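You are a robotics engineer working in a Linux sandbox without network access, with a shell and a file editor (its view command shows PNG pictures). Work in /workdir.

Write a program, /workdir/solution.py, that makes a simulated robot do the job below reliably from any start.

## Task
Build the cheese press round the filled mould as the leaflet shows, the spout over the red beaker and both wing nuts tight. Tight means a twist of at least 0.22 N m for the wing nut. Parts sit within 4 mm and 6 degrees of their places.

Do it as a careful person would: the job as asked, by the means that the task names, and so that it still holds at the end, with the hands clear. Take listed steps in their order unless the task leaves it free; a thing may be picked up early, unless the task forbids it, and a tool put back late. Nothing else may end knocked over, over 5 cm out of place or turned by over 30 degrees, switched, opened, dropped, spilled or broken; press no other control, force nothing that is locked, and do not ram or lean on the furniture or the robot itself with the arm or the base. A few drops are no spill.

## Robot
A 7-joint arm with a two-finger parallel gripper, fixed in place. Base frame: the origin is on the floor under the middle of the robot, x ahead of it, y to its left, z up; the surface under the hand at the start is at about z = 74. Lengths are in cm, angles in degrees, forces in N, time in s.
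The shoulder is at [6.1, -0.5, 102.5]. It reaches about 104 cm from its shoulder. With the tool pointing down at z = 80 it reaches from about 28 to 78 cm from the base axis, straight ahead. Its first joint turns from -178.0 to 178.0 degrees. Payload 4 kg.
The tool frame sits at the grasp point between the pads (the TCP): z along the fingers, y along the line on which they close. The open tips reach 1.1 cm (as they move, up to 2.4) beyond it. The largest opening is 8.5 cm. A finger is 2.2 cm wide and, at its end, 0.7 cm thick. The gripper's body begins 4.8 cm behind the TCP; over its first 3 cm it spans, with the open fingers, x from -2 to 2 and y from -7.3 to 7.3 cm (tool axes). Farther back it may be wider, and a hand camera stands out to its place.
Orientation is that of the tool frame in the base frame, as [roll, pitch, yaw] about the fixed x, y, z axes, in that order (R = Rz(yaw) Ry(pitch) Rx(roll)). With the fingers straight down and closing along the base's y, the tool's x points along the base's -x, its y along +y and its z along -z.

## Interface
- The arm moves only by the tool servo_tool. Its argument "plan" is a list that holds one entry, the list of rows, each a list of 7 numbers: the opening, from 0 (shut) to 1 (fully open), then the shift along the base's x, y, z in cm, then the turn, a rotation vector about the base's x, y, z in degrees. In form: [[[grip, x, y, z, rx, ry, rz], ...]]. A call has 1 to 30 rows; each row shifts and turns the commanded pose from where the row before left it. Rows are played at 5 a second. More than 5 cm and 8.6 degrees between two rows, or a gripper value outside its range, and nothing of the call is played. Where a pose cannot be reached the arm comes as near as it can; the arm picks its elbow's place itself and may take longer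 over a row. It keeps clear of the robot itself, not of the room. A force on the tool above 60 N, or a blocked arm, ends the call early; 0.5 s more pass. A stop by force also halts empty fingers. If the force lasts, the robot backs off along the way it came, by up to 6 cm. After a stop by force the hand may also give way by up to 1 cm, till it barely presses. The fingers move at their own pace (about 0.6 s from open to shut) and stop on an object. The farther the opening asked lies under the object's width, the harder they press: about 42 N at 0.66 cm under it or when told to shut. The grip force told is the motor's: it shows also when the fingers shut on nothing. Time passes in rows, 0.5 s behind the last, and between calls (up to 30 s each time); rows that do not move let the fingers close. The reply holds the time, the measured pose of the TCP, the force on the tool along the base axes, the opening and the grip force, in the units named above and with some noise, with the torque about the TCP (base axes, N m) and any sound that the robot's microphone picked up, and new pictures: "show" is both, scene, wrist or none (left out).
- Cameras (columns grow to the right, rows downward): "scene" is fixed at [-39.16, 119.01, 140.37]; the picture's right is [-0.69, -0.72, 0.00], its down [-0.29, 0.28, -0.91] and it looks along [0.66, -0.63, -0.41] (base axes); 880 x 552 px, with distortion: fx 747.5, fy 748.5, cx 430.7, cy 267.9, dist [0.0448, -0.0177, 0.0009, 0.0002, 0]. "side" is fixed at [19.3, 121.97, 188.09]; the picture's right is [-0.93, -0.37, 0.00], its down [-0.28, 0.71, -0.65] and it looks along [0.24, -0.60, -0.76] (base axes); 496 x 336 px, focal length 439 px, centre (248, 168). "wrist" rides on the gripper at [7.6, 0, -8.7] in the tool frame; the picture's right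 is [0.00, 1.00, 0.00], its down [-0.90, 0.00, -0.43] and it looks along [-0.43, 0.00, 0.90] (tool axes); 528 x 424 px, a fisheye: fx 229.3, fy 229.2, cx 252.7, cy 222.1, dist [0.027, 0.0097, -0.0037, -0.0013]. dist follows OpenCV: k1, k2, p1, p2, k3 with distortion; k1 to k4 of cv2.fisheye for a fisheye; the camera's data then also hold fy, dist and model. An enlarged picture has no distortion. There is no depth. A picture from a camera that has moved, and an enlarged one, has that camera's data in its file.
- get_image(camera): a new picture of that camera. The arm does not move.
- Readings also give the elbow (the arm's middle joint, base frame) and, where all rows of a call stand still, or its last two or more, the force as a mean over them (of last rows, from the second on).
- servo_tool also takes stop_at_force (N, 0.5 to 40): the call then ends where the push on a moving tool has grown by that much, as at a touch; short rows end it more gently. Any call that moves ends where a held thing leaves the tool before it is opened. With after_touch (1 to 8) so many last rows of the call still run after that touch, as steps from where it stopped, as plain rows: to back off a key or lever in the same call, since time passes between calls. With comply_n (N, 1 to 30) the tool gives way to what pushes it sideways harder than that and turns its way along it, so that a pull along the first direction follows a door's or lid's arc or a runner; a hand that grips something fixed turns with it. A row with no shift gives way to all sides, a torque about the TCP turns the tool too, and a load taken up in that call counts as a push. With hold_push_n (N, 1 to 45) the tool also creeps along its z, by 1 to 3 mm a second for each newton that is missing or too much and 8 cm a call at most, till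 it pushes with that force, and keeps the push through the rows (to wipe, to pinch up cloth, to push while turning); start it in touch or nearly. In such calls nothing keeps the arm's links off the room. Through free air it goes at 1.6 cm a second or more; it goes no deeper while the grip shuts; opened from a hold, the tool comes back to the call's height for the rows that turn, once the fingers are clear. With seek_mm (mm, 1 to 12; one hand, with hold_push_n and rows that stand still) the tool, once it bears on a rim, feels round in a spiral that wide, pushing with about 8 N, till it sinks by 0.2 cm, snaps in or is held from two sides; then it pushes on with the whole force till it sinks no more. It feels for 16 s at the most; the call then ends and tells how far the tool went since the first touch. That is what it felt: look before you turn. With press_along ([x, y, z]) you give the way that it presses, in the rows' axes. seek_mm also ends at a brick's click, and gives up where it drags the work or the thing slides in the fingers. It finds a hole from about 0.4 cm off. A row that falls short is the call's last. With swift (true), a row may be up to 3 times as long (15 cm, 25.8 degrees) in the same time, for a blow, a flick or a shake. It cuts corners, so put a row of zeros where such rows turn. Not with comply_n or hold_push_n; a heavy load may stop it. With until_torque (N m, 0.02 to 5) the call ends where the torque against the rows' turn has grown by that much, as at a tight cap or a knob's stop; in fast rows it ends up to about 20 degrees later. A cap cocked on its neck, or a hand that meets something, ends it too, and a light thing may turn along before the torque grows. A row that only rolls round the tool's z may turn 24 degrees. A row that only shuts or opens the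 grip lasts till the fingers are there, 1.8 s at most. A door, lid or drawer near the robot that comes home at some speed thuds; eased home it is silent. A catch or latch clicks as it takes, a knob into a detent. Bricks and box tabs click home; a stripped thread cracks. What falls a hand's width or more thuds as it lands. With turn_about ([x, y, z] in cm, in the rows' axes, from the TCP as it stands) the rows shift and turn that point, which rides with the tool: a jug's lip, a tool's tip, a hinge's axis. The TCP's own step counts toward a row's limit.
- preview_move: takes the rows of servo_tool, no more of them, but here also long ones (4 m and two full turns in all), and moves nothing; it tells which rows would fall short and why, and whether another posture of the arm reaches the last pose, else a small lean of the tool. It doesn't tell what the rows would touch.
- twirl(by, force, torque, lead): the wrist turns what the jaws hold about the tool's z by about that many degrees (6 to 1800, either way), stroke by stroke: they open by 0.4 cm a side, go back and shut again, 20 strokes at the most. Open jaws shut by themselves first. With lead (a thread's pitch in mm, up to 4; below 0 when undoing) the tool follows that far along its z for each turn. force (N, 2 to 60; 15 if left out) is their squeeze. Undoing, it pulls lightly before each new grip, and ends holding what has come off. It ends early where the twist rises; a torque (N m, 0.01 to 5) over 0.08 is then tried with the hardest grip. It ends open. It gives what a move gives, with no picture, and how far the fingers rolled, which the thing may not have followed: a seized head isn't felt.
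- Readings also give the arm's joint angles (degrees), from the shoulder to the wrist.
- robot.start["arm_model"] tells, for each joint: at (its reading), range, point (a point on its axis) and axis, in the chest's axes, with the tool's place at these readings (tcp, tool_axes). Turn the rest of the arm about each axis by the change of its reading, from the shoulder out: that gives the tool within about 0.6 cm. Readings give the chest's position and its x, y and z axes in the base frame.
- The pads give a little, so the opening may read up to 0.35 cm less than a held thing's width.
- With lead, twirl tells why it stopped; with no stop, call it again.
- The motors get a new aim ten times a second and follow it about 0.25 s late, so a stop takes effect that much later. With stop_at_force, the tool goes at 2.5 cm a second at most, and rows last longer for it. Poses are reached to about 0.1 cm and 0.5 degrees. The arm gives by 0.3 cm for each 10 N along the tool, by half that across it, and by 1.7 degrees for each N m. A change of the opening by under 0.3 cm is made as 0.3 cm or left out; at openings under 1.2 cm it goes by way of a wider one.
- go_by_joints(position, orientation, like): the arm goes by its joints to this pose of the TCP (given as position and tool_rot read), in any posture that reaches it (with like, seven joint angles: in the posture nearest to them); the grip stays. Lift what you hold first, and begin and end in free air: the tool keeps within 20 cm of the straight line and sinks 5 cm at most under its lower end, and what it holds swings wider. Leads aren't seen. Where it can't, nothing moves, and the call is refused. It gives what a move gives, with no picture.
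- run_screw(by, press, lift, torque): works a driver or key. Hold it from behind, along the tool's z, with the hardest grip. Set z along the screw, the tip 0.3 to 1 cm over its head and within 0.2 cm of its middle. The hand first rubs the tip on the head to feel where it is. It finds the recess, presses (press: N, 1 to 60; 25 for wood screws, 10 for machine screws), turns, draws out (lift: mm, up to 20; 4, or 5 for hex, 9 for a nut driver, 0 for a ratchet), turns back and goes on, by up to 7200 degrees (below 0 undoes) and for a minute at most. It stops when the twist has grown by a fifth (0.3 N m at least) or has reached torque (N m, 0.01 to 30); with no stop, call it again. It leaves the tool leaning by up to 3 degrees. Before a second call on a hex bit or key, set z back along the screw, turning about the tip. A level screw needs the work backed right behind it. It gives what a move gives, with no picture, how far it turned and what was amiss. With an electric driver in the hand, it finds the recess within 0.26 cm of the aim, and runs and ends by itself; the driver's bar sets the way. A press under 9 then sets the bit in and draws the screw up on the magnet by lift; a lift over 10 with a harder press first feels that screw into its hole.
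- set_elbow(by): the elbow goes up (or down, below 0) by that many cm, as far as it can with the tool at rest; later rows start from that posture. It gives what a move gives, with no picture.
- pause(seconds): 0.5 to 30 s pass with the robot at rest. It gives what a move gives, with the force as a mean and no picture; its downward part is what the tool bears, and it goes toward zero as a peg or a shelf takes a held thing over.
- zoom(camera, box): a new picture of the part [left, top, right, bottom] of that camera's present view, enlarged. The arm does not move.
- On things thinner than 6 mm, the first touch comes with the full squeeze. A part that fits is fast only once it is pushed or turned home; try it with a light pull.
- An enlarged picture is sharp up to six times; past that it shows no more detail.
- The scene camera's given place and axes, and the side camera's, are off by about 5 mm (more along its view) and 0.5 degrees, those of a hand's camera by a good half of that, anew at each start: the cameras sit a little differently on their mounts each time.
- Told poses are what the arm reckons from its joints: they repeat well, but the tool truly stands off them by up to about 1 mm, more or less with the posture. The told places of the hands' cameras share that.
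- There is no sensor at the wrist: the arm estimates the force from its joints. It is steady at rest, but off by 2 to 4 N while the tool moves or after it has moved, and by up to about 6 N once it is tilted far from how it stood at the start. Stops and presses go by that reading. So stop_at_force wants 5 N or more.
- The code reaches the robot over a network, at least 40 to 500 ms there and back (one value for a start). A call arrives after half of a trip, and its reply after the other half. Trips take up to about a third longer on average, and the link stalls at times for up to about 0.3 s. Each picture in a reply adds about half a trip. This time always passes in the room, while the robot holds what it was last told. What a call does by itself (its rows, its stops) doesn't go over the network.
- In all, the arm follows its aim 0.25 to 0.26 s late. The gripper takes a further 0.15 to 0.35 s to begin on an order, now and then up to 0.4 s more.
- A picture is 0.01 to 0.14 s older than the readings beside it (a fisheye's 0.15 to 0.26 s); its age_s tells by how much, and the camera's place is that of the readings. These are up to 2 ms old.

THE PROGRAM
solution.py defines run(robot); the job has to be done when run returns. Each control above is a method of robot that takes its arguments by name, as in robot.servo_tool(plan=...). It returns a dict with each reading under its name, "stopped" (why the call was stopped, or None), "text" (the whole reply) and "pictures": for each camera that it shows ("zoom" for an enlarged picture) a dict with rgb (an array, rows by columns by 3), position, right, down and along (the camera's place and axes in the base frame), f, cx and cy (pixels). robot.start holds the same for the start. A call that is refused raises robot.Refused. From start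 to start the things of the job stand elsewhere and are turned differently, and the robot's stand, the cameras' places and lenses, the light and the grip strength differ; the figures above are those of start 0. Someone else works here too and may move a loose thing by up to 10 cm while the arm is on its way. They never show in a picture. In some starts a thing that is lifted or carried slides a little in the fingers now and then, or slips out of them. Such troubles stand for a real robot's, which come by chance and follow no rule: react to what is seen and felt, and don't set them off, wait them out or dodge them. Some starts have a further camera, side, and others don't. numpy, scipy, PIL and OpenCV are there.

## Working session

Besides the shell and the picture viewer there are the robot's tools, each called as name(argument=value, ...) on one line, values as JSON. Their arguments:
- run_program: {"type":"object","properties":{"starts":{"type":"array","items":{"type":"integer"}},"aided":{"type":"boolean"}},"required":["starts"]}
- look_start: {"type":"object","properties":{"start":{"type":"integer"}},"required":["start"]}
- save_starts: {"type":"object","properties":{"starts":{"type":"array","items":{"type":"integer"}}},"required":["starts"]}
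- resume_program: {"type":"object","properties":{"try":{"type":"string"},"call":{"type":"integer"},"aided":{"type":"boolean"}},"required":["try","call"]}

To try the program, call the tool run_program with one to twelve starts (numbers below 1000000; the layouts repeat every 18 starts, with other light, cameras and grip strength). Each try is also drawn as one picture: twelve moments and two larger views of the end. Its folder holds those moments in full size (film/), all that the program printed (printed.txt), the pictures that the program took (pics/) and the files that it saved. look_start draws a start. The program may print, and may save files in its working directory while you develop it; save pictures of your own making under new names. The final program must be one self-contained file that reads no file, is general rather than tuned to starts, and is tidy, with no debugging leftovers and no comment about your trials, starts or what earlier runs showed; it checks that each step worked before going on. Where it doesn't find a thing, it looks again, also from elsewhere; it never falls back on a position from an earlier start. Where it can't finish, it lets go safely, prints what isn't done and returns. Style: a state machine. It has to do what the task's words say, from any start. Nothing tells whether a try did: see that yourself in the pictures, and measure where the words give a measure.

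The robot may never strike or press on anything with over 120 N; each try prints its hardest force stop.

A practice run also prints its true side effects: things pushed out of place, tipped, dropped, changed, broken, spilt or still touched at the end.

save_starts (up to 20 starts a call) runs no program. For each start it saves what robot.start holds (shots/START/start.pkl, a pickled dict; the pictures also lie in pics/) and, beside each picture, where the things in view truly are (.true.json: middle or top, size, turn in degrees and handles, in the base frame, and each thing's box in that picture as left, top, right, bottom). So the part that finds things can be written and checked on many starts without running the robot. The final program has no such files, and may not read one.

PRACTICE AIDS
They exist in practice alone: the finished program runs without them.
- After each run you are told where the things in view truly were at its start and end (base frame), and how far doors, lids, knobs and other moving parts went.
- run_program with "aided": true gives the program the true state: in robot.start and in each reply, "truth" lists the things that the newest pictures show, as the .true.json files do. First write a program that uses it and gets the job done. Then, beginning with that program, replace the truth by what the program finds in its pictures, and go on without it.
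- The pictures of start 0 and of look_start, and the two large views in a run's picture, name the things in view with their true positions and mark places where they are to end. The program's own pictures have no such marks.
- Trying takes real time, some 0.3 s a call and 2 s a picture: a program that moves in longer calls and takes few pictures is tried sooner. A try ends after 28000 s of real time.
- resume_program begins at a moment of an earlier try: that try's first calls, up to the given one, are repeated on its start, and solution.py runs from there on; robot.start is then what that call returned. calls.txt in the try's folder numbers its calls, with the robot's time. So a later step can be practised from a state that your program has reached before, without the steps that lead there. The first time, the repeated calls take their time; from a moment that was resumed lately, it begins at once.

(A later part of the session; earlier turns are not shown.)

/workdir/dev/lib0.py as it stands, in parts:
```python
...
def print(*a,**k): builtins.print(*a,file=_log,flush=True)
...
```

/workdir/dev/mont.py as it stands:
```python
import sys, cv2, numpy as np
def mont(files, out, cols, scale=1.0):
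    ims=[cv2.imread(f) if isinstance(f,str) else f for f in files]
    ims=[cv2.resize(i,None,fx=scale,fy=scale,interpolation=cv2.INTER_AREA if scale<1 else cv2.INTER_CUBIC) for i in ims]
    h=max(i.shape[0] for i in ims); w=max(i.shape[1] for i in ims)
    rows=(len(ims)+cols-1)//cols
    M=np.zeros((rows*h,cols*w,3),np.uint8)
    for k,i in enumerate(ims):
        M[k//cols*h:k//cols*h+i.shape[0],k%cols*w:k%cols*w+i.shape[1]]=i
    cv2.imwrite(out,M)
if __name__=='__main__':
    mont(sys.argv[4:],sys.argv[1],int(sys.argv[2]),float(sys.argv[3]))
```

```bash
cd /workdir; for d in runs/005*; do echo $d; grep T[01] $d/log.txt; done; ls $d; cat $d/log.txt
```

```text
runs/005_start0
T0 1798636350.6691048
T1 1798636436.8440804 86.17497611045837
runs/005_start10
T0 1798636367.0283694
T1 1798636435.6086943 68.58032536506653
runs/005_start12
T0 1798636368.9224668
T1 1798636452.9241052 84.00163888931274
runs/005_start15
T0 1798636352.0389936
runs/005_start2
T0 1798636352.3331883
T1 1798636426.3712215 74.03803372383118
runs/005_start7
T0 1798636350.7021313
T1 1798636446.3030338 95.60090327262878
calls.txt
film
film.png
log.txt
pics
printed.txt
shots.pkl
solution.py
T0 1798636350.7021313
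0 25 46.9 t 12.4 p [ 55.96   5.21 102.95] rot [179.9, -24.8, 6.2] q [  8.7  11.5   3.6 102.3  -1.5  41.4   1.7] F [0.7, -1.3, 1.3] T [-0.05, 0.15, 0.13] w 8.52 0.1 None
-45 0 62.5 t 15.9 p [ 58.64   5.69 104.62] rot [-179.9, 0.2, -39.2] q [ 12.6  31.   12.5  64.8  -6.6  84.9 -40.5] F [-0.9, -0.5, -0.3] T [0.02, -0.14, 0.07] w 8.52 0.2 None
-90 0 63.0 t 19.1 p [ 58.48   9.32 105.27] rot [-179.9, 0.0, -84.0] q [ 21.4  31.9  21.9  63.3 -11.4  86.7 -85.8] F [0.3, 0.1, 0.3] T [-0.08, 0.03, 0.01] w 8.52 0.0 None
-150 0 66.0 t 22.7 p [ 62.08   7.69 105.15] rot [180.0, -0.5, -144.2] q [  22.6   39.    34.5   53.6  -20.6   92.9 -139.7] F [-0.8, -0.2, -0.1] T [-0.14, -0.08, 0.08] w 8.52 0.1 None
-90 25 64.3 t 26.5 p [ 57.79  15.3  102.53] rot [-180.0, -24.6, -83.8] q [  42.1   40.5   28.4   59.6    5.9   89.1 -103. ] F [0.4, 0.5, -1.7] T [-0.35, 0.06, -0.09] w 8.52 0.0 None
0 45 34.3 t 31.6 p [ 54.45   5.05 101.97] rot [179.6, -45.1, 5.8] q [  5.7   4.2  -0.7 126.8  12.9   4.  -13.3] F [2.4, -1.5, 1.1] T [0.01, 0.33, 0.16] w 8.52 0.0 None
45 25 49.2 t 35.7 p [ 52.65  -2.11 102.46] rot [-179.8, -25.0, 50.9] q [-55.8  24.5 -53.9  96.2  -1.8  55.1  58.7] F [-0.2, -1.3, 0.3] T [0.0, 0.01, 0.07] w 8.52 0.1 None
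90 0 63.2 t 39.0 p [ 59.3    1.66 105.12] rot [-179.8, 0.0, 96.0] q [-20.5  38.8 -48.1  61.3  27.8  90.6  75.7] F [-0.9, 0.2, -1.4] T [-0.24, -0.11, 0.06] w 8.52 0.1 None
150 0 65.8 t 42.5 p [ 62.42   4.   105.2 ] rot [180.0, 0.1, 156.0] q [-17.2  46.1 -57.6  52.2  37.9  96.8 131. ] F [0.0, -0.9, -0.4] T [0.03, 0.0, 0.04] w 8.52 0.1 None
90 25 64.4 t 46.4 p [ 59.84  -4.42 102.37] rot [-179.9, -25.2, 95.7] q [-39.4  49.4 -55.9  57.4  13.8  89.9  91. ] F [0.2, -0.8, 1.9] T [-0.12, -0.06, 0.22] w 8.52 0.1 None
45 0 60.7 t 49.7 p [ 56.52   2.56 105.35] rot [179.7, 0.1, 50.9] q [-17.7  31.9 -38.   68.3  19.3  85.7  33.5] F [0.9, 0.2, -0.2] T [-0.16, 0.15, 0.09] w 8.52 0.0 None
0 0 59.8 t 52.8 p [ 55.12   5.1  105.17] rot [-179.7, 0.1, 6.1] q [-11.3  28.6 -29.1  71.3  13.3  83.4 -10.3] F [0.3, -0.3, 0.2] T [-0.08, 0.12, 0.03] w 8.52 0.2 None
0 0 69.7 t 55.6 p [ 68.36   6.55 101.95] rot [-180.0, -0.1, 6.2] q [ -1.1  49.9 -24.1  37.1  18.3  95.2  -7. ] F [-1.3, 0.5, 0.5] T [-0.18, -0.31, 0.03] w 8.52 0.1 None
survey t 59.3 p [ 56.04 -21.5  109.04] rot [-179.9, -25.0, -11.5] q [-46.4  17.1 -26.4  85.3   3.3  54.7  10. ] F [0.5, -0.2, 0.0] T [-0.07, 0.05, 0.05] w 8.52 0.0 None
survey t 69.2 p [ 55.99  14.65 109.01] rot [179.9, -24.9, 7.9] q [ -8.9  15.  -36.3  89.4  19.3  55.6 -24.5] F [0.5, -0.4, 0.7] T [-0.07, 0.08, 0.04] w 8.52 0.0 None
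survey t 78.2 p [ 56.19  50.78 108.92] rot [179.8, -25.2, 22.1] q [ 39.7  45.5 -33.   40.7  39.   78.6 -39.2] F [1.2, -1.0, 0.7] T [-0.07, 0.11, 0.19] w 8.52 0.0 None
T1 1798636446.3030338 95.60090327262878
```

```bash
cd /workdir; cat runs/005_start15/log.txt; cat > dev/sh.py <<'E'
import pickle,sys,cv2,numpy as np
sys.path.insert(0,'/workdir/dev')
from mont import mont
def load(d): return pickle.load(open(f'/workdir/runs/{d}/shots.pkl','rb'))
def bgr(c,label=None):
    im=np.ascontiguousarray(c['rgb'][:,:,::-1])
    if label is not None: cv2.putText(im,str(label),(4,16),0,0.55,(0,255,255),1)
    return im
E
python3 - <<'E'
import sys; sys.path.insert(0,'dev')
from sh import *
S=load('005_start0')
print([(i,c['tag']) for i,c in enumerate(S)])
mont([bgr(c,i) for i,c in enumerate(S) if c['camera']=='wrist' and c['tag'] not in('cal','survey','surveyL','surveyR')],'v/a.png',5,0.75)
E
```

```text
T0 1798636352.0389936
0 25 53.5 t 11.1 p [ 64.21   1.17 102.95] rot [179.8, -24.9, 1.1] q [ 37.9  28.8  57.3  89.3 -36.6  53.   28.8] F [-1.3, -2.0, 0.1] T [0.28, -0.32, 0.0] w 8.51 0.1 None
-45 0 69.3 t 14.2 p [ 66.9    1.45 104.67] rot [-179.8, 0.0, -44.0] q [ 18.6  50.   58.5  41.  -42.3 102.7 -27.7] F [0.2, -0.2, 1.7] T [-0.04, -0.24, -0.29] w 8.51 0.0 None
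-90 0 69.9 t 17.1 p [ 67.18   5.06 105.21] rot [-179.9, -0.1, -88.9] q [ 21.7  52.1  64.3  37.6 -47.7 106.1 -75.7] F [-1.1, -1.4, 0.3] T [0.2, -0.39, -0.24] w 8.51 0.1 None
-150 0 72.0 t 20.4 p [ 69.49   3.21 105.2 ] rot [179.9, -0.2, -148.8] q [  14.7   56.6   67.7   25.1  -55.9  111.6 -138.5] F [0.4, -0.8, 1.8] T [-0.03, -0.19, -0.11] w 8.51 0.1 None
-90 25 71.8 t 23.1 p [ 68.78   5.35 104.42] rot [180.0, -6.8, -132.2] q [   9.1   60.6   36.1    6.9  -28.8  118.6 -134.5] F [-2.0, -0.4, 0.7] T [0.11, -0.52, -0.1] w 8.51 0.1 None
[(0, 'fingerL'), (1, 'fingerR'), (2, 'fingers'), (3, 'cal'), (4, 'cal'), (5, 'cal'), (6, 'cal'), (7, 'cal'), (8, 'cal'), (9, 'cal'), (10, 'cal'), (11, 'cal'), (12, 'cal'), (13, 'cal'), (14, 'cal'), (15, 'cal'), (16, 'survey'), (17, 'surveyL'), (18, 'surveyR'), (19, 'cheese follower'), (20, 'gauge rod'), (21, 'spring cup'), (22, 'press spring'), (23, 'survey'), (24, 'surveyL'), (25, 'surveyR'), (26, 'cheese press base'), (27, 'pressure bar'), (28, 'top bar'), (29, 'spring cup'), (30, 'press spring'), (31, 'thick washer'), (32, 'thick washer'), (33, 'survey'), (34, 'surveyL'), (35, 'surveyR'), (36, 'whey beaker'), (37, 'whey pan'), (38, 'filled cheese mould'), (39, 'pusher block'), (40, 'cheese press base'), (41, 'whey beaker'), (42, 'whey pan'), (43, 'draining plate'), (44, 'filled cheese mould'), (45, 'cheese follower'), (46, 'pusher block'), (47, 'pressure bar'), (48, 'top bar'), (49, 'gauge rod'), (50, 'spring cup'), (51, 'press spring'), (52, 'thick washer')]
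```

View /workdir/v/a.png

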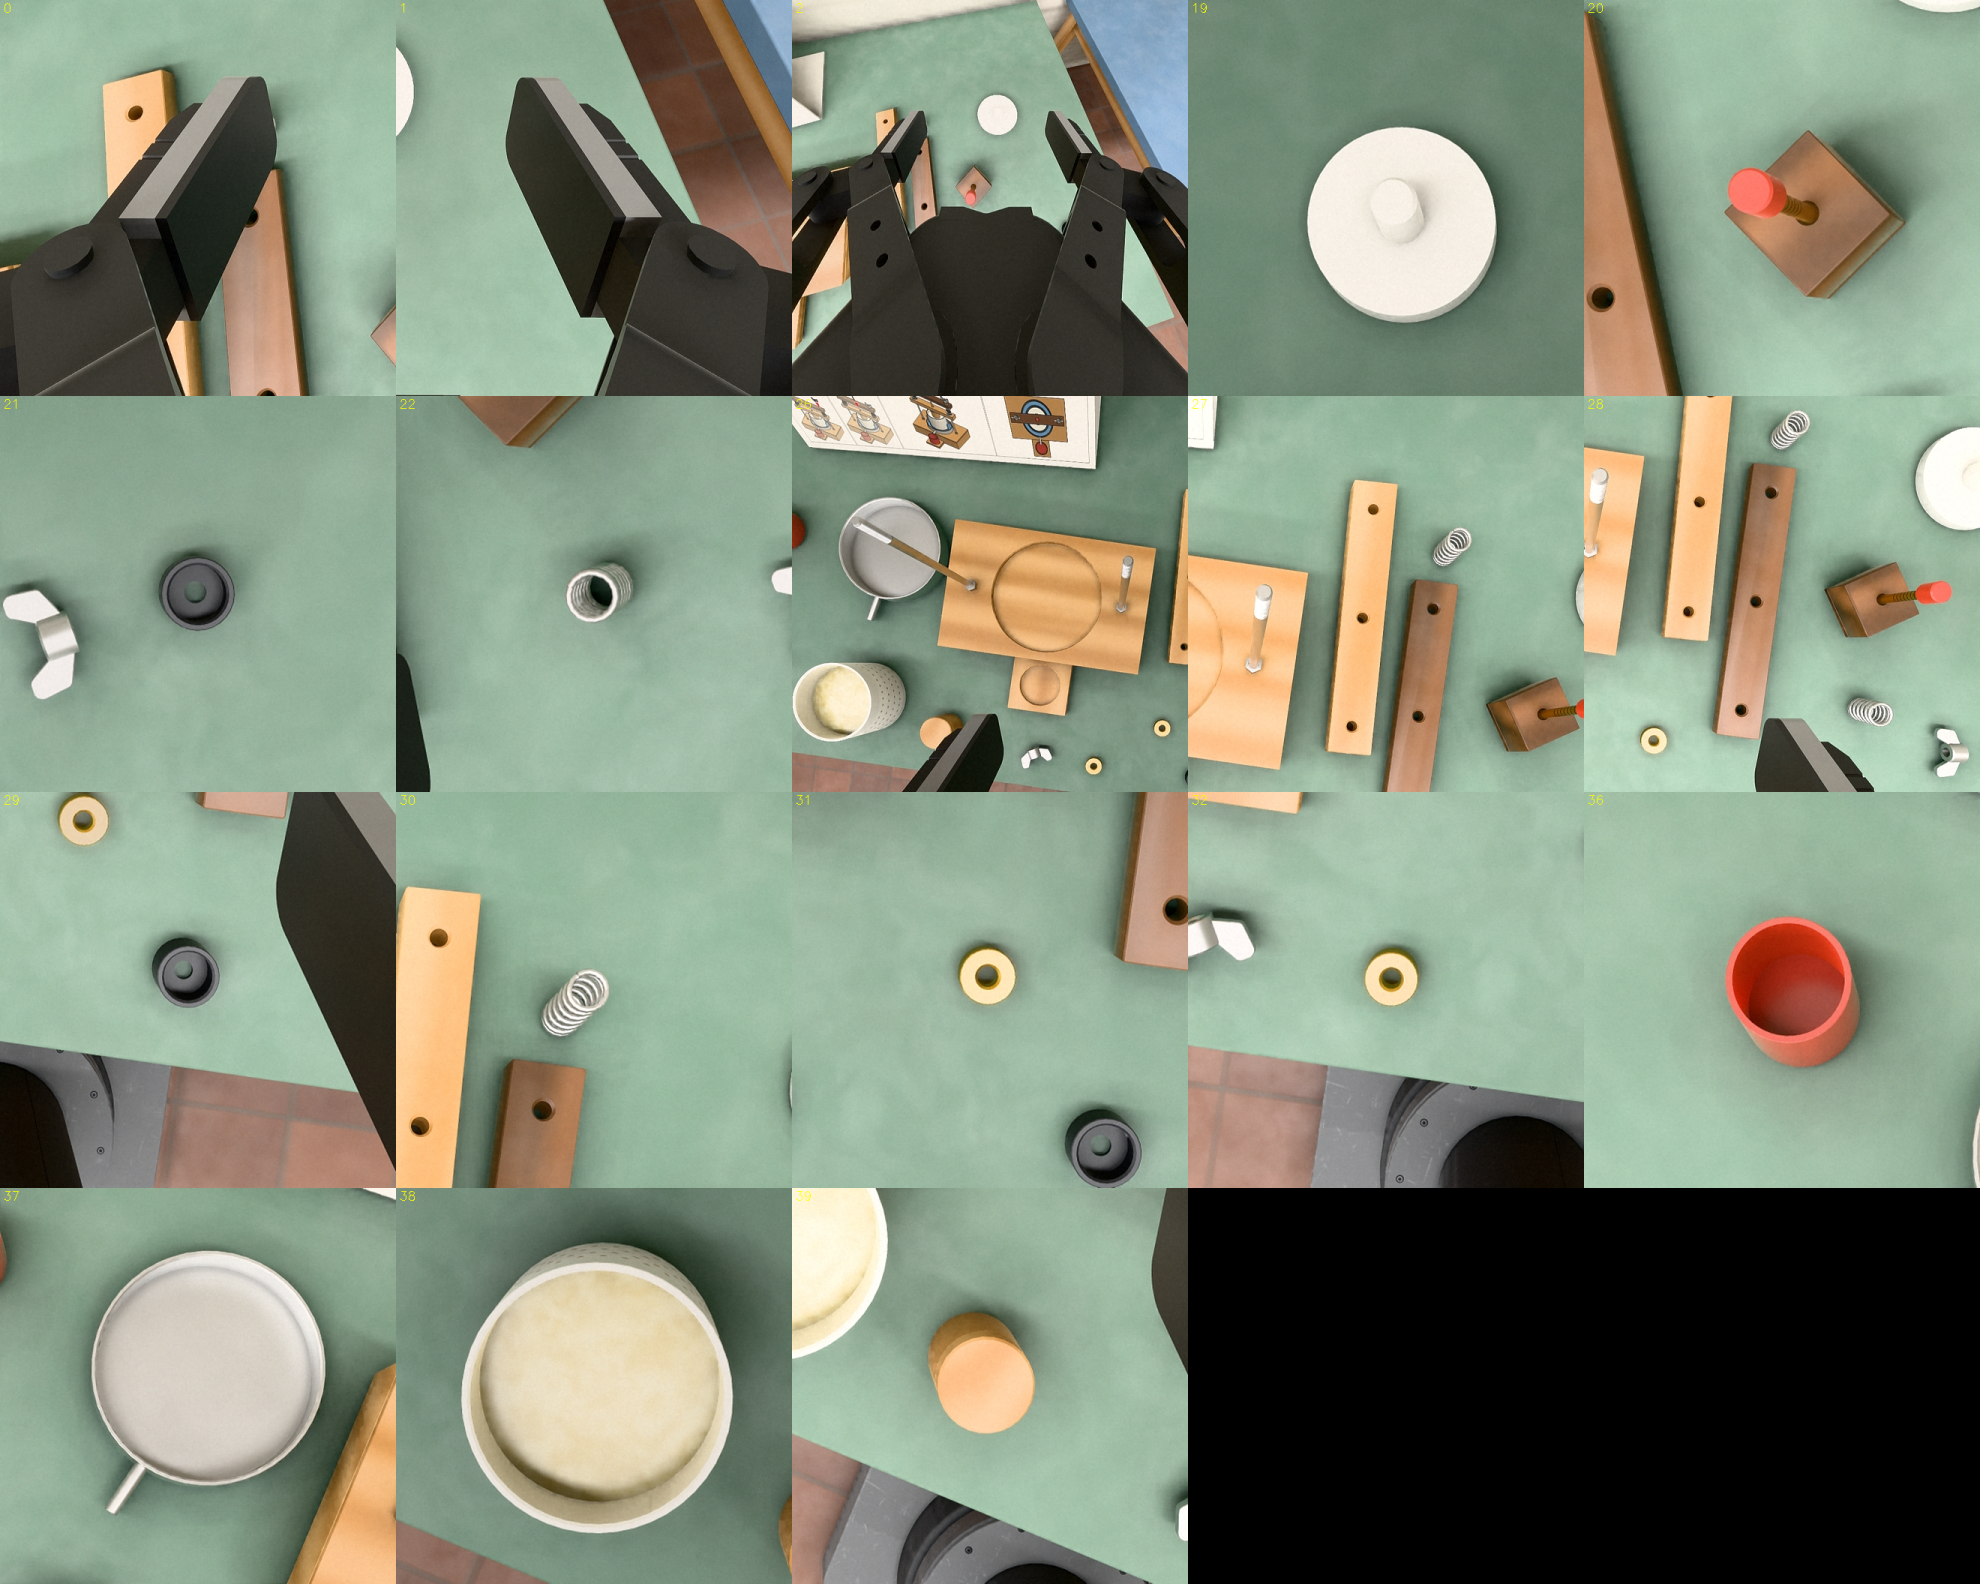

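```bash
cd /workdir; cat > dev/ba.py <<'E'
import sys; sys.path.insert(0,'/workdir/dev')
from sh import *
from scipy.optimize import least_squares
from scipy.spatial.transform import Rotation as Ro
np.set_printoptions(precision=3,suppress=True,linewidth=200)
def axes(c):
    A=np.array([c['right'],c['down'],c['along']]); u,_,v=np.linalg.svd(A); return u@v
def matches(V):
    sift=cv2.SIFT_create(contrastThreshold=0.015,enable_precise_upscale=True)
    K=[sift.detectAndCompute(cv2.cvtColor(c['rgb'],cv2.COLOR_RGB2GRAY),None) for c in V]
    out=[]
    for i in range(len(V)):
        for j in range(i):
            m=cv2.BFMatcher().knnMatch(K[i][1],K[j][1],k=2)
            m=[a for a,b in m if a.distance<0.75*b.distance]
            if not m: continue
            pi=np.array([K[i][0][a.queryIdx].pt for a in m]); pj=np.array([K[j][0][a.trainIdx].pt for a in m])
            out.append((i,j,pi,pj))
    return out
def rays(c,px,x,off=0.0):
    A=Ro.from_rotvec(x[3:6],degrees=True).as_matrix()@axes(c)
    o=c['position']+x[:3]@axes(c)
    d=np.c_[(px[:,0]+off-c['cx'])/c['f'],(px[:,1]+off-c['cy'])/c['f'],np.ones(len(px))]@A
    return o,d/np.linalg.norm(d,axis=1)[:,None]
def gaps(V,M,x,off,pts=False):
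    r=[];P=[]
    for i,j,pi,pj in M:
        xi=x[:6].copy(); xj=x[:6].copy()
        o1,d1=rays(V[i],pi,xi,off); o2,d2=rays(V[j],pj,xj,off)
        if len(x)>6: o1=o1+x[6+3*i:9+3*i]; o2=o2+x[6+3*j:9+3*j]
        b=o2-o1
        n=np.cross(b,d1); n/=np.linalg.norm(n,axis=1)[:,None]
        r.append((n*d2).sum(1)*V[i]['f'])
        if pts:
            cr=np.cross(d1,d2); t=(np.cross(b,d2)*cr).sum(1)/(cr*cr).sum(1); P.append(o1+d1*t[:,None])
    return (r,P) if pts else np.concatenate(r)
def calib(V,off=0.0,free=False,M=None):
    M=M or matches(V); x=np.zeros(6)
    for thr in (12,3,1.0):
        r,P=gaps(V,M,x,off,True)
        M2=[]
        for (i,j,pi,pj),e,p in zip(M,r,P):
            k=(abs(e)<thr)&(p[:,2]<99)&(p[:,2]>-10)
            if k.sum()>4 and np.linalg.norm(V[i]['position']-V[j]['position'])>3: M2.append((i,j,pi[k],pj[k]))
        s=least_squares(lambda x:np.r_[gaps(V,M2,x,off),x[:3]*0.5,x[3:]*0.5],x,loss='soft_l1',f_scale=thr/4); x=s.x
    r,P=gaps(V,M2,x,off,True); r=np.concatenate(r); P=np.concatenate(P)
    return x,r,P,M,M2
if __name__=='__main__':
  for d in ('005_start0','005_start2','005_start7','005_start10','005_start12'):
    S=load(d); V=[c for c in S if c['tag'] in('cal','surveyL','surveyR')]
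    M=None
    for off in (0,0.5):
        x,r,P,M,M2=calib(V,off,M=M)
        c=V[0]; A=Ro.from_rotvec(x[3:6],degrees=True).as_matrix()@axes(c); o=c['position']+x[:3]@axes(c)
        z=P[:,2]; z=z[abs(z-74)<0.6]
        print(d,off,x,'n',len(r),'mad',np.median(abs(r)).round(3),'tool',c['R'].T@(o-c['p']),c['R'].T@A[2],'z',np.median(z).round(2))
    for sub in ([0,2,4,5,7],[1,3,6,8,9,10]):
        print('     sub',calib([V[k] for k in sub],0.0)[0])
E
python3 dev/ba.py
```

```text
005_start0 0 [-0.006  0.16   0.767 -0.036  0.103  0.132] n 1504 mad 0.356 tool [ 7.098 -0.002 -8.022] [-0.429 -0.004  0.903] z 74.27
005_start0 0.5 [-0.022  0.138  0.794 -0.08   0.147  0.144] n 1508 mad 0.348 tool [ 7.107 -0.018 -7.988] [-0.429 -0.004  0.903] z 74.24
     sub [ 0.133  0.251  0.604 -0.158  0.301  0.088]
     sub [ 0.015  0.15   0.801 -0.029  0.127  0.17 ]
005_start2 0 [ 0.178  0.027 -0.414  0.09  -0.068  0.141] n 2379 mad 0.371 tool [ 7.74   0.186 -9.014] [-0.433  0.002  0.901] z 74.19
005_start2 0.5 [ 0.156 -0.012 -0.408  0.075 -0.033  0.146] n 2367 mad 0.376 tool [ 7.771  0.163 -8.992] [-0.433  0.001  0.901] z 74.17
     sub [ 0.273  0.172 -0.619 -0.047  0.022  0.182]
     sub [ 0.175 -0.084 -0.256  0.178 -0.08   0.168]
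005_start7 0 [-0.153 -0.023  0.248 -0.026 -0.007  0.073] n 2014 mad 0.355 tool [ 7.462 -0.13  -8.408] [-0.431 -0.002  0.902] z 74.22
005_start7 0.5 [-0.166 -0.088  0.244 -0.002  0.039  0.095] n 2010 mad 0.338 tool [ 7.523 -0.142 -8.382] [-0.431 -0.003  0.902] z 74.21
     sub [-0.096 -0.06   0.298  0.014  0.103  0.045]
     sub [-0.056 -0.041  0.171  0.023  0.2   -0.162]
005_start10 0 [-0.034  0.137  0.097  0.016  0.056 -0.192] n 2246 mad 0.33 tool [ 7.428 -0.085 -8.59 ] [-0.431 -0.002  0.902] z 74.2
005_start10 0.5 [-0.051  0.113  0.1   -0.019  0.094 -0.168] n 2246 mad 0.333 tool [ 7.448 -0.102 -8.577] [-0.431 -0.003  0.902] z 74.17
     sub [ 0.069  0.242  0.007 -0.13   0.15  -0.073]
     sub [-0.033  0.137  0.029  0.012  0.083 -0.251]
005_start12 0 [ 0.043  0.258 -0.991  0.096 -0.381 -0.072] n 1808 mad 0.339 tool [ 7.687  0.12  -9.44 ] [-0.432  0.006  0.902] z 74.24
005_start12 0.5 [ 0.03   0.242 -0.979  0.048 -0.333 -0.056] n 1803 mad 0.334 tool [ 7.696  0.107 -9.423] [-0.431  0.005  0.902] z 74.21
     sub [ 0.153  0.28  -0.997  0.039 -0.22  -0.086]
     sub [-0.016  0.354 -1.404  0.101 -0.418 -0.172]/workdir/dev/ba.py:32: RuntimeWarning: invalid value encountered in divide
  n=np.cross(b,d1); n/=np.linalg.norm(n,axis=1)[:,None]
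```

```bash
cd /workdir; python3 - <<'E'
import sys; sys.path.insert(0,'dev')
from sh import *
ims=[]
for d in ('005_start0','005_start12'):
    S=load(d)
    for c in S[:3]:
        print({k:v for k,v in c.items() if k in('f','cx','cy','width')})
        im=bgr(c); im=(255*(im/255.)**0.6).astype(np.uint8); ims.append(im)
mont(ims,'v/a.png',3,1.2)
E
```

```text
{'f': 725.1, 'cx': 631.8, 'cy': -13.4, 'width': 8.53}
{'f': 709.6, 'cx': -116.6, 'cy': -10.9, 'width': 8.53}
{'f': 214.2, 'cx': 257.8, 'cy': 113.2, 'width': 8.53}
{'f': 725.1, 'cx': 631.8, 'cy': -13.4, 'width': 8.52}
{'f': 709.6, 'cx': -116.6, 'cy': -10.9, 'width': 8.52}
{'f': 214.2, 'cx': 257.8, 'cy': 113.2, 'width': 8.52}
```

View /workdir/v/a.png

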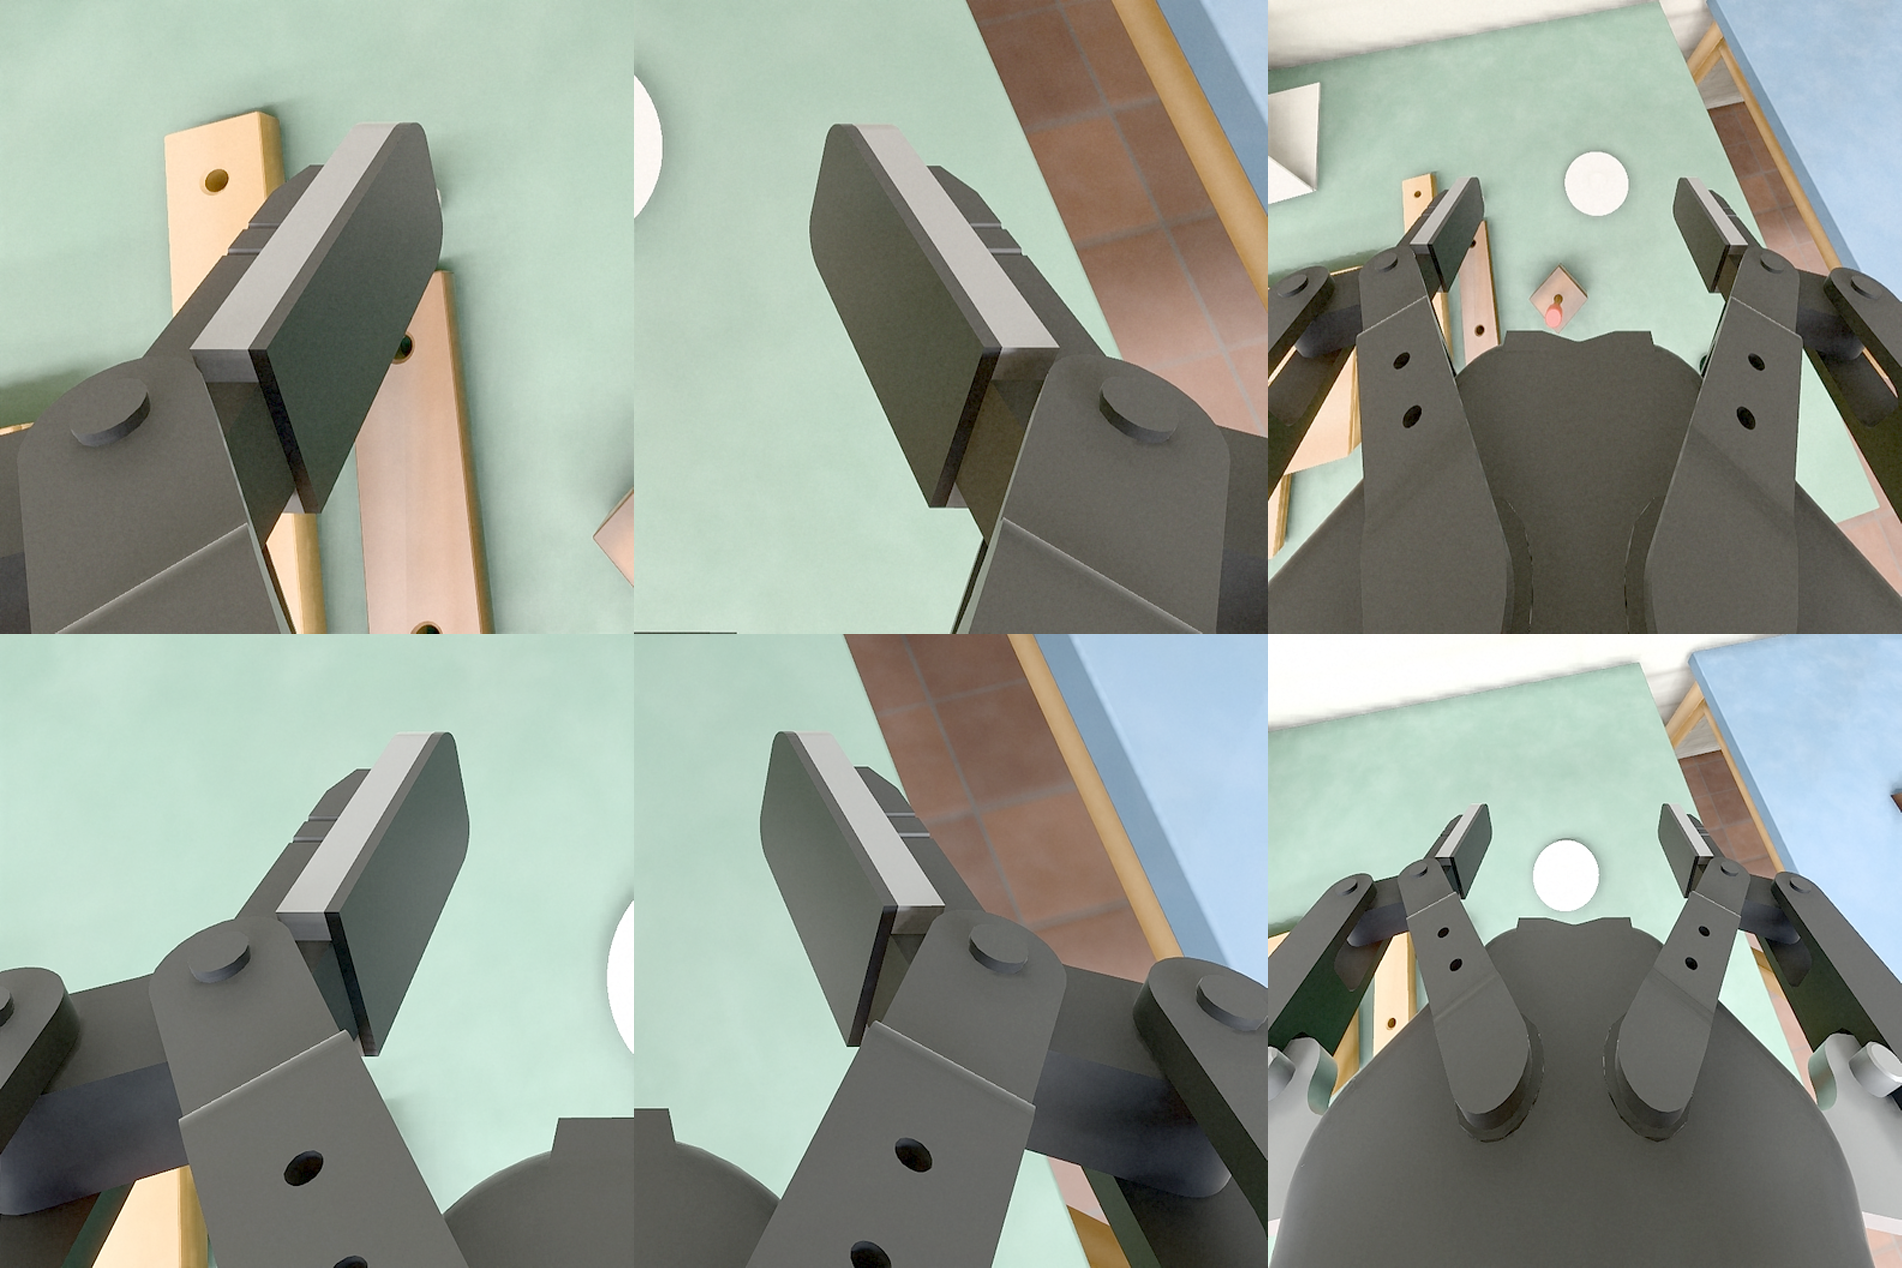

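```bash
cd /workdir; mkdir -p src; cat > src/a_geom.py <<'E'
import cv2
import numpy as np
from scipy.optimize import least_squares
from scipy.spatial.transform import Rotation

UP = np.array([0.0, 0.0, 1.0])


# ---------------------------------------------------------------- geometry

def vec(*values):
    return np.array(values, float)


def norm(v):
    return float(np.linalg.norm(v))


def unit(v):
    return v / np.maximum(np.linalg.norm(v, axis=-1, keepdims=True), 1e-9)


def wrap(angle, period=360.0):
    return (angle + period / 2) % period - period / 2


def heading(v):
    return float(np.degrees(np.arctan2(v[1], v[0])))


def toward(azimuth):
    return vec(np.cos(np.radians(azimuth)), np.sin(np.radians(azimuth)), 0)


def turn(*rotvec):
    return Rotation.from_rotvec(rotvec, degrees=True).as_matrix()


def rotvec_of(R):
    return Rotation.from_matrix(R).as_rotvec(degrees=True)


class Pose:
    """A rigid frame: origin p, axes R."""

    def __init__(self, p, R=None):
        self.p = np.array(p, float)
        self.R = np.eye(3) if R is None else R

    def __matmul__(self, other):
        if isinstance(other, Pose):
            return Pose(self.R @ other.p + self.p, self.R @ other.R)
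        return np.asarray(other, float) @ self.R.T + self.p

    def inv(self):
        return Pose(-self.R.T @ self.p, self.R.T)

    def moved(self, shift):
        return Pose(self.p + shift, self.R)

    @property
    def yaw(self):
        return heading(self.R[:, 0])

    @property
    def lean(self):
        return float(np.degrees(np.arccos(np.clip(self.R[2, 2], -1, 1))))


def upright(p, yaw=0.0):
    return Pose(p, turn(0, 0, yaw))


def crosses_box(eye, points, low, high):
    """Which sight lines from the eye to the points pass through the box."""
    d = points - eye
    d = np.where(abs(d) < 1e-9, 1e-9, d)
    a, b = (np.asarray(low) - eye) / d, (np.asarray(high) - eye) / d
    enter, leave = np.minimum(a, b).max(1), np.maximum(a, b).min(1)
    return (enter < leave) & (enter < 1) & (leave > 0)


# Edges are arrays of rows [point, tangent].

def segment(a, b, count=12):
    a, b = np.array(a, float), np.array(b, float)
    points = a + np.outer((np.arange(count) + 0.5) / count, b - a)
    return np.hstack([points, np.tile(unit(b - a), (count, 1))])


def outline(corners, count=12):
    return np.vstack([segment(a, b, count) for a, b in zip(corners, np.roll(corners, -1, 0))])


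def circle(radius, z, count=60, centre=(0, 0), first=0.0, span=360.0):
    a = np.radians(first + (np.arange(count) + 0.5) * span / count)
    return np.c_[centre[0] + radius * np.cos(a), centre[1] + radius * np.sin(a), np.full(count, z),
                 -np.sin(a), np.cos(a), np.zeros(count)]


def flanks(radius, z0, z1, eye, count=8, centre=(0, 0), foot=True):
    """The side lines of an upright cylinder and the part of its foot that the eye sees."""
    offset = eye[:2] - centre
    if norm(offset) < 1.08 * radius:
        return np.zeros((0, 6))
    half = np.degrees(np.arccos(radius / norm(offset)))
    parts = [circle(radius, z0, 3 * count, centre, heading(offset) - half, 2 * half)] if foot else []
    for side in (-1, 1):
        x, y, _ = vec(*centre, 0) + radius * toward(heading(offset) + side * half)
        parts.append(segment((x, y, z0), (x, y, z1), count))
    return np.vstack(parts)


def placed(pose, edges):
    return np.hstack([pose @ edges[:, :3], edges[:, 3:] @ pose.R.T])


E
cat > src/b_view.py <<'E'
# ---------------------------------------------------------------- pictures

class View:
    """An undistorted picture with the true place of its camera."""

    def __init__(self, picture, camera, hand=None):
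        self.rgb = picture["rgb"]
        self.f, self.centre = picture["f"], vec(picture["cx"], picture["cy"]) - 0.5
        self.camera, self.hand = camera, hand
        self.image = cv2.GaussianBlur(np.sqrt(self.rgb.astype(np.float32) * 255), (0, 0), 0.7)
        self.size = vec(self.rgb.shape[1], self.rgb.shape[0])

    def project(self, points):
        local = (points - self.camera.p) @ self.camera.R
        return self.f * local[..., :2] / np.maximum(local[..., 2:], 0.1) + self.centre

    def rays(self, pixels):
        flat = (pixels - self.centre) / self.f
        return unit(np.concatenate([flat, np.ones(flat.shape[:-1] + (1,))], -1) @ self.camera.R.T)

    def on_level(self, pixels, z):
        rays = self.rays(np.asarray(pixels, float))
        return self.camera.p + rays * ((z - self.camera.p[2]) / rays[..., 2:])

    def pixels_per_cm(self, point):
        return self.f / max(0.1, (point - self.camera.p) @ self.camera.R[:, 2])

    def shows(self, points):
        pixels = self.project(points)
        seen = np.all((pixels > 3) & (pixels < self.size - 4), 1)
        if self.hand is not None:
            tool, boxes = self.hand
            eye, local = tool.inv() @ self.camera.p, tool.inv() @ points
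            for low, high in boxes:
                seen &= ~crosses_box(eye, local, low, high)
        return seen

    def normals(self, edges):
        along = unit(self.project(edges[:, :3] + 0.01 * edges[:, 3:]) - self.project(edges[:, :3]))
        return along[:, ::-1] * [-1, 1]

    def edge_offsets(self, edges, radius):
        """For each edge point the nearby image edge across it: its pixel, normal and strength."""
        pixels, normals = self.project(edges[:, :3]), self.normals(edges)
        steps = np.arange(-radius - 1, radius + 1.01, 0.5)
        line = pixels[:, None] + steps[:, None] * normals[:, None]
        along = (normals[:, ::-1] * [1, -1])[:, None]
        profile = sum(sample(self.image, line + k * along) for k in (-1.5, 0, 1.5)) / 3
        strength = np.linalg.norm(profile[:, 2:] - profile[:, :-2], axis=2)
        steps, middle = steps[2:-2], strength[:, 1:-1]
        peak = (middle >= strength[:, :-2]) & (middle > strength[:, 2:])
        merit = peak * np.sqrt(middle) * np.exp(-(steps / radius) ** 2)
        rows, best = np.arange(len(edges)), merit.argmax(1)
        left, top, right = (strength[rows, best + k] for k in range(3))
        offset = steps[best] + 0.25 * (left - right) / np.minimum(left - 2 * top + right, -1e-6)
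        found = peak[rows, best]
        return pixels + (offset * found)[:, None] * normals, normals, top * found

    def edge_scores(self, edges, shifts, blur):
        """How well the edges lie on image edges at each of the given shifts in space."""
        image = cv2.GaussianBlur(self.image, (0, 0), blur)
        pixels = self.project(edges[None, :, :3] + shifts[:, None])
        across = self.normals(edges) * blur
        contrast = np.linalg.norm(sample(image, pixels + across) - sample(image, pixels - across), axis=2)
        return (contrast / (contrast + 25)).mean(1)


def sample(image, pixels):
    """Interpolated image values at an array of pixels of two dimensions."""
    return cv2.remap(image, np.ascontiguousarray(pixels, np.float32), None, cv2.INTER_LINEAR,
                     borderMode=cv2.BORDER_REPLICATE)


def fit_edges(views, model, start, spread, radii=(6, 3, 2, 2)):
    """Adjusts parameters till model(parameters, view) lies on the edges in the views.

    spread is the expected error of each parameter. Gives the parameters and the share of the
    visible edge points that found an edge."""
    x, support = np.array(start, float), 0.0
    for radius in radii:
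        matches, total = [], 0
        for view in views:
            moved = model(x, view)
            edges = moved(x)
            rows = np.flatnonzero(view.shows(edges[:, :3]))
            if len(rows):
                pixels, normals, strength = view.edge_offsets(edges[rows], radius)
                weight = np.clip((strength - 2) / 6, 0, 1)
                matches.append((view, moved, rows, pixels, normals, weight))
                total += len(rows)
        if total < 8:
            return x, 0.0

        def misses(y):
            return np.concatenate([((view.project(moved(y)[rows, :3]) - pixels) * normals).sum(1)
                                   for view, moved, rows, pixels, normals, _ in matches])

        weights = np.concatenate([match[-1] for match in matches])
        scale = max(0.5, radius / 4)
        for _ in range(4):
            miss = misses(x)
            slope = np.transpose([(misses(x + step) - miss) * 1e3 for step in np.diag(spread) * 1e-3])
            weighted = slope.T * (weights / (1 + (miss / scale) ** 2))
            x = x - spread * np.linalg.solve(weighted @ slope + np.eye(len(x)),
                                             weighted @ miss + (x - start) / spread)
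        support = float(np.mean((abs(misses(x)) < 1.2) & (weights > 0.3)))
    return x, support


E
cat > dev/fing.py <<'E'
import sys; sys.path.insert(0,'/workdir/dev')
from sh import *
exec(open('/workdir/src/a_geom.py').read()); exec(open('/workdir/src/b_view.py').read())
np.set_printoptions(precision=3,suppress=True,linewidth=200)
def draw(view,edges,col=(0,0,255),im=None,scale=2,gamma=1.0):
    if im is None:
        im=cv2.resize((255*(view.rgb[:,:,::-1]/255.)**gamma).astype(np.uint8),None,fx=scale,fy=scale,interpolation=cv2.INTER_CUBIC)
    for u,v in (view.project(edges[:,:3])+0.5)*scale-0.5:
        if abs(u)<5000 and abs(v)<5000: cv2.circle(im,(int(u*8),int(v*8)),8,col,-1,cv2.LINE_AA,3)
    return im
def told(c):
    A=np.array([c['right'],c['down'],c['along']]); u,_,v=np.linalg.svd(A)
    return Pose(c['position'],(u@v).T)
NOM=Pose([7.65,0,-8.6],np.array([[0,1,0],[-0.9027,0,-0.4303],[-0.4303,0,0.9027]]).T)
def pads(w,t1=0.15,t2=0.8,zr=-2.65,zt=1.1,rc=0.35):
    E=[]
    for s in(-1,1):
        y=w/2
        E+=[segment((1.1,s*(y+t1),-2.4),(1.1,s*(y+t1),0.6),20),segment((1.1,s*(y+t2),-2.4),(1.1,s*(y+t2),-0.3),14),
            segment((1.1,s*(y+t1+.05),zr),(1.1,s*(y+t2-.05),zr),10),segment((-1.1,s*y,-2.0),(-1.1,s*y,0.6),20),
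            segment((-0.7,s*y,zt),(0.7,s*y,zt),14)]
        x,z=1.1-rc+rc*0.81,zt-rc+rc*0.58
        E+=[segment((x,s*(y+.1),z),(x,s*(y+t2-0.05),z),10)]
    return np.vstack(E)
if __name__=='__main__':
  ims=[]
  for d in ('005_start0','005_start2','005_start7','005_start10','005_start12'):
    S=load(d); V=[View(c,NOM) for c in S[:2]]; E=pads(8.54)
    g=np.stack(np.meshgrid(np.arange(-.6,.61,.05),np.arange(-.6,.61,.05),np.arange(-1.6,1.61,.1),indexing='ij'),-1).reshape(-1,3)@NOM.R.T
    sc=sum(v.edge_scores(E[v.shows(E[:,:3])],g,3) for v in V); t=g[sc.argmax()]
    def model(x,view): return lambda y: placed(Pose(y[:3],turn(*y[3:])),E)
    x,sup=fit_edges(V,model,np.r_[t,0,0,0],vec(1,1,1,.3,.3,.3),(8,5,3,2))
    cam=Pose(x[:3],turn(*x[3:])).inv()@NOM
    print(d,t,sc.max(),x,sup,cam.p,cam.R[:,2])
    if d in('005_start0','005_start12'): ims+=[draw(v,model(x,v)(x),gamma=0.6)[150:950] for v in V]
  mont(ims,'v/a.png',2,0.9)
E
python3 dev/fing.py
```

```text
005_start0 [ 0.394  0.05  -0.477] 1.3416607 [ 0.488  0.041 -0.556 -0.158  0.055  0.058] 0.7386363636363636 [ 7.17  -0.026 -8.038] [-0.431 -0.002  0.902]
005_start2 [-0.258 -0.2    0.542] 1.3581723 [-0.15  -0.177  0.447 -0.015  0.113  0.134] 0.7215909090909091 [ 7.819  0.161 -9.031] [-0.432  0.001  0.902]
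005_start7 [-0.047  0.15  -0.133] 1.3866105 [ 0.05   0.157 -0.181 -0.101  0.049  0.043] 0.7272727272727273 [ 7.607 -0.148 -8.413] [-0.431 -0.001  0.902]
005_start10 [0.047 0.1   0.133] 1.3187354 [ 0.16   0.082  0.058  0.056  0.071 -0.225] 0.7159090909090909 [ 7.501 -0.06  -8.648] [-0.431 -0.001  0.902]
005_start12 [-0.205 -0.1    1.01 ] 1.403408 [-0.111 -0.117  0.938  0.257  0.119 -0.015] 0.7386363636363636 [ 7.781  0.076 -9.522] [-0.432  0.004  0.902]
```

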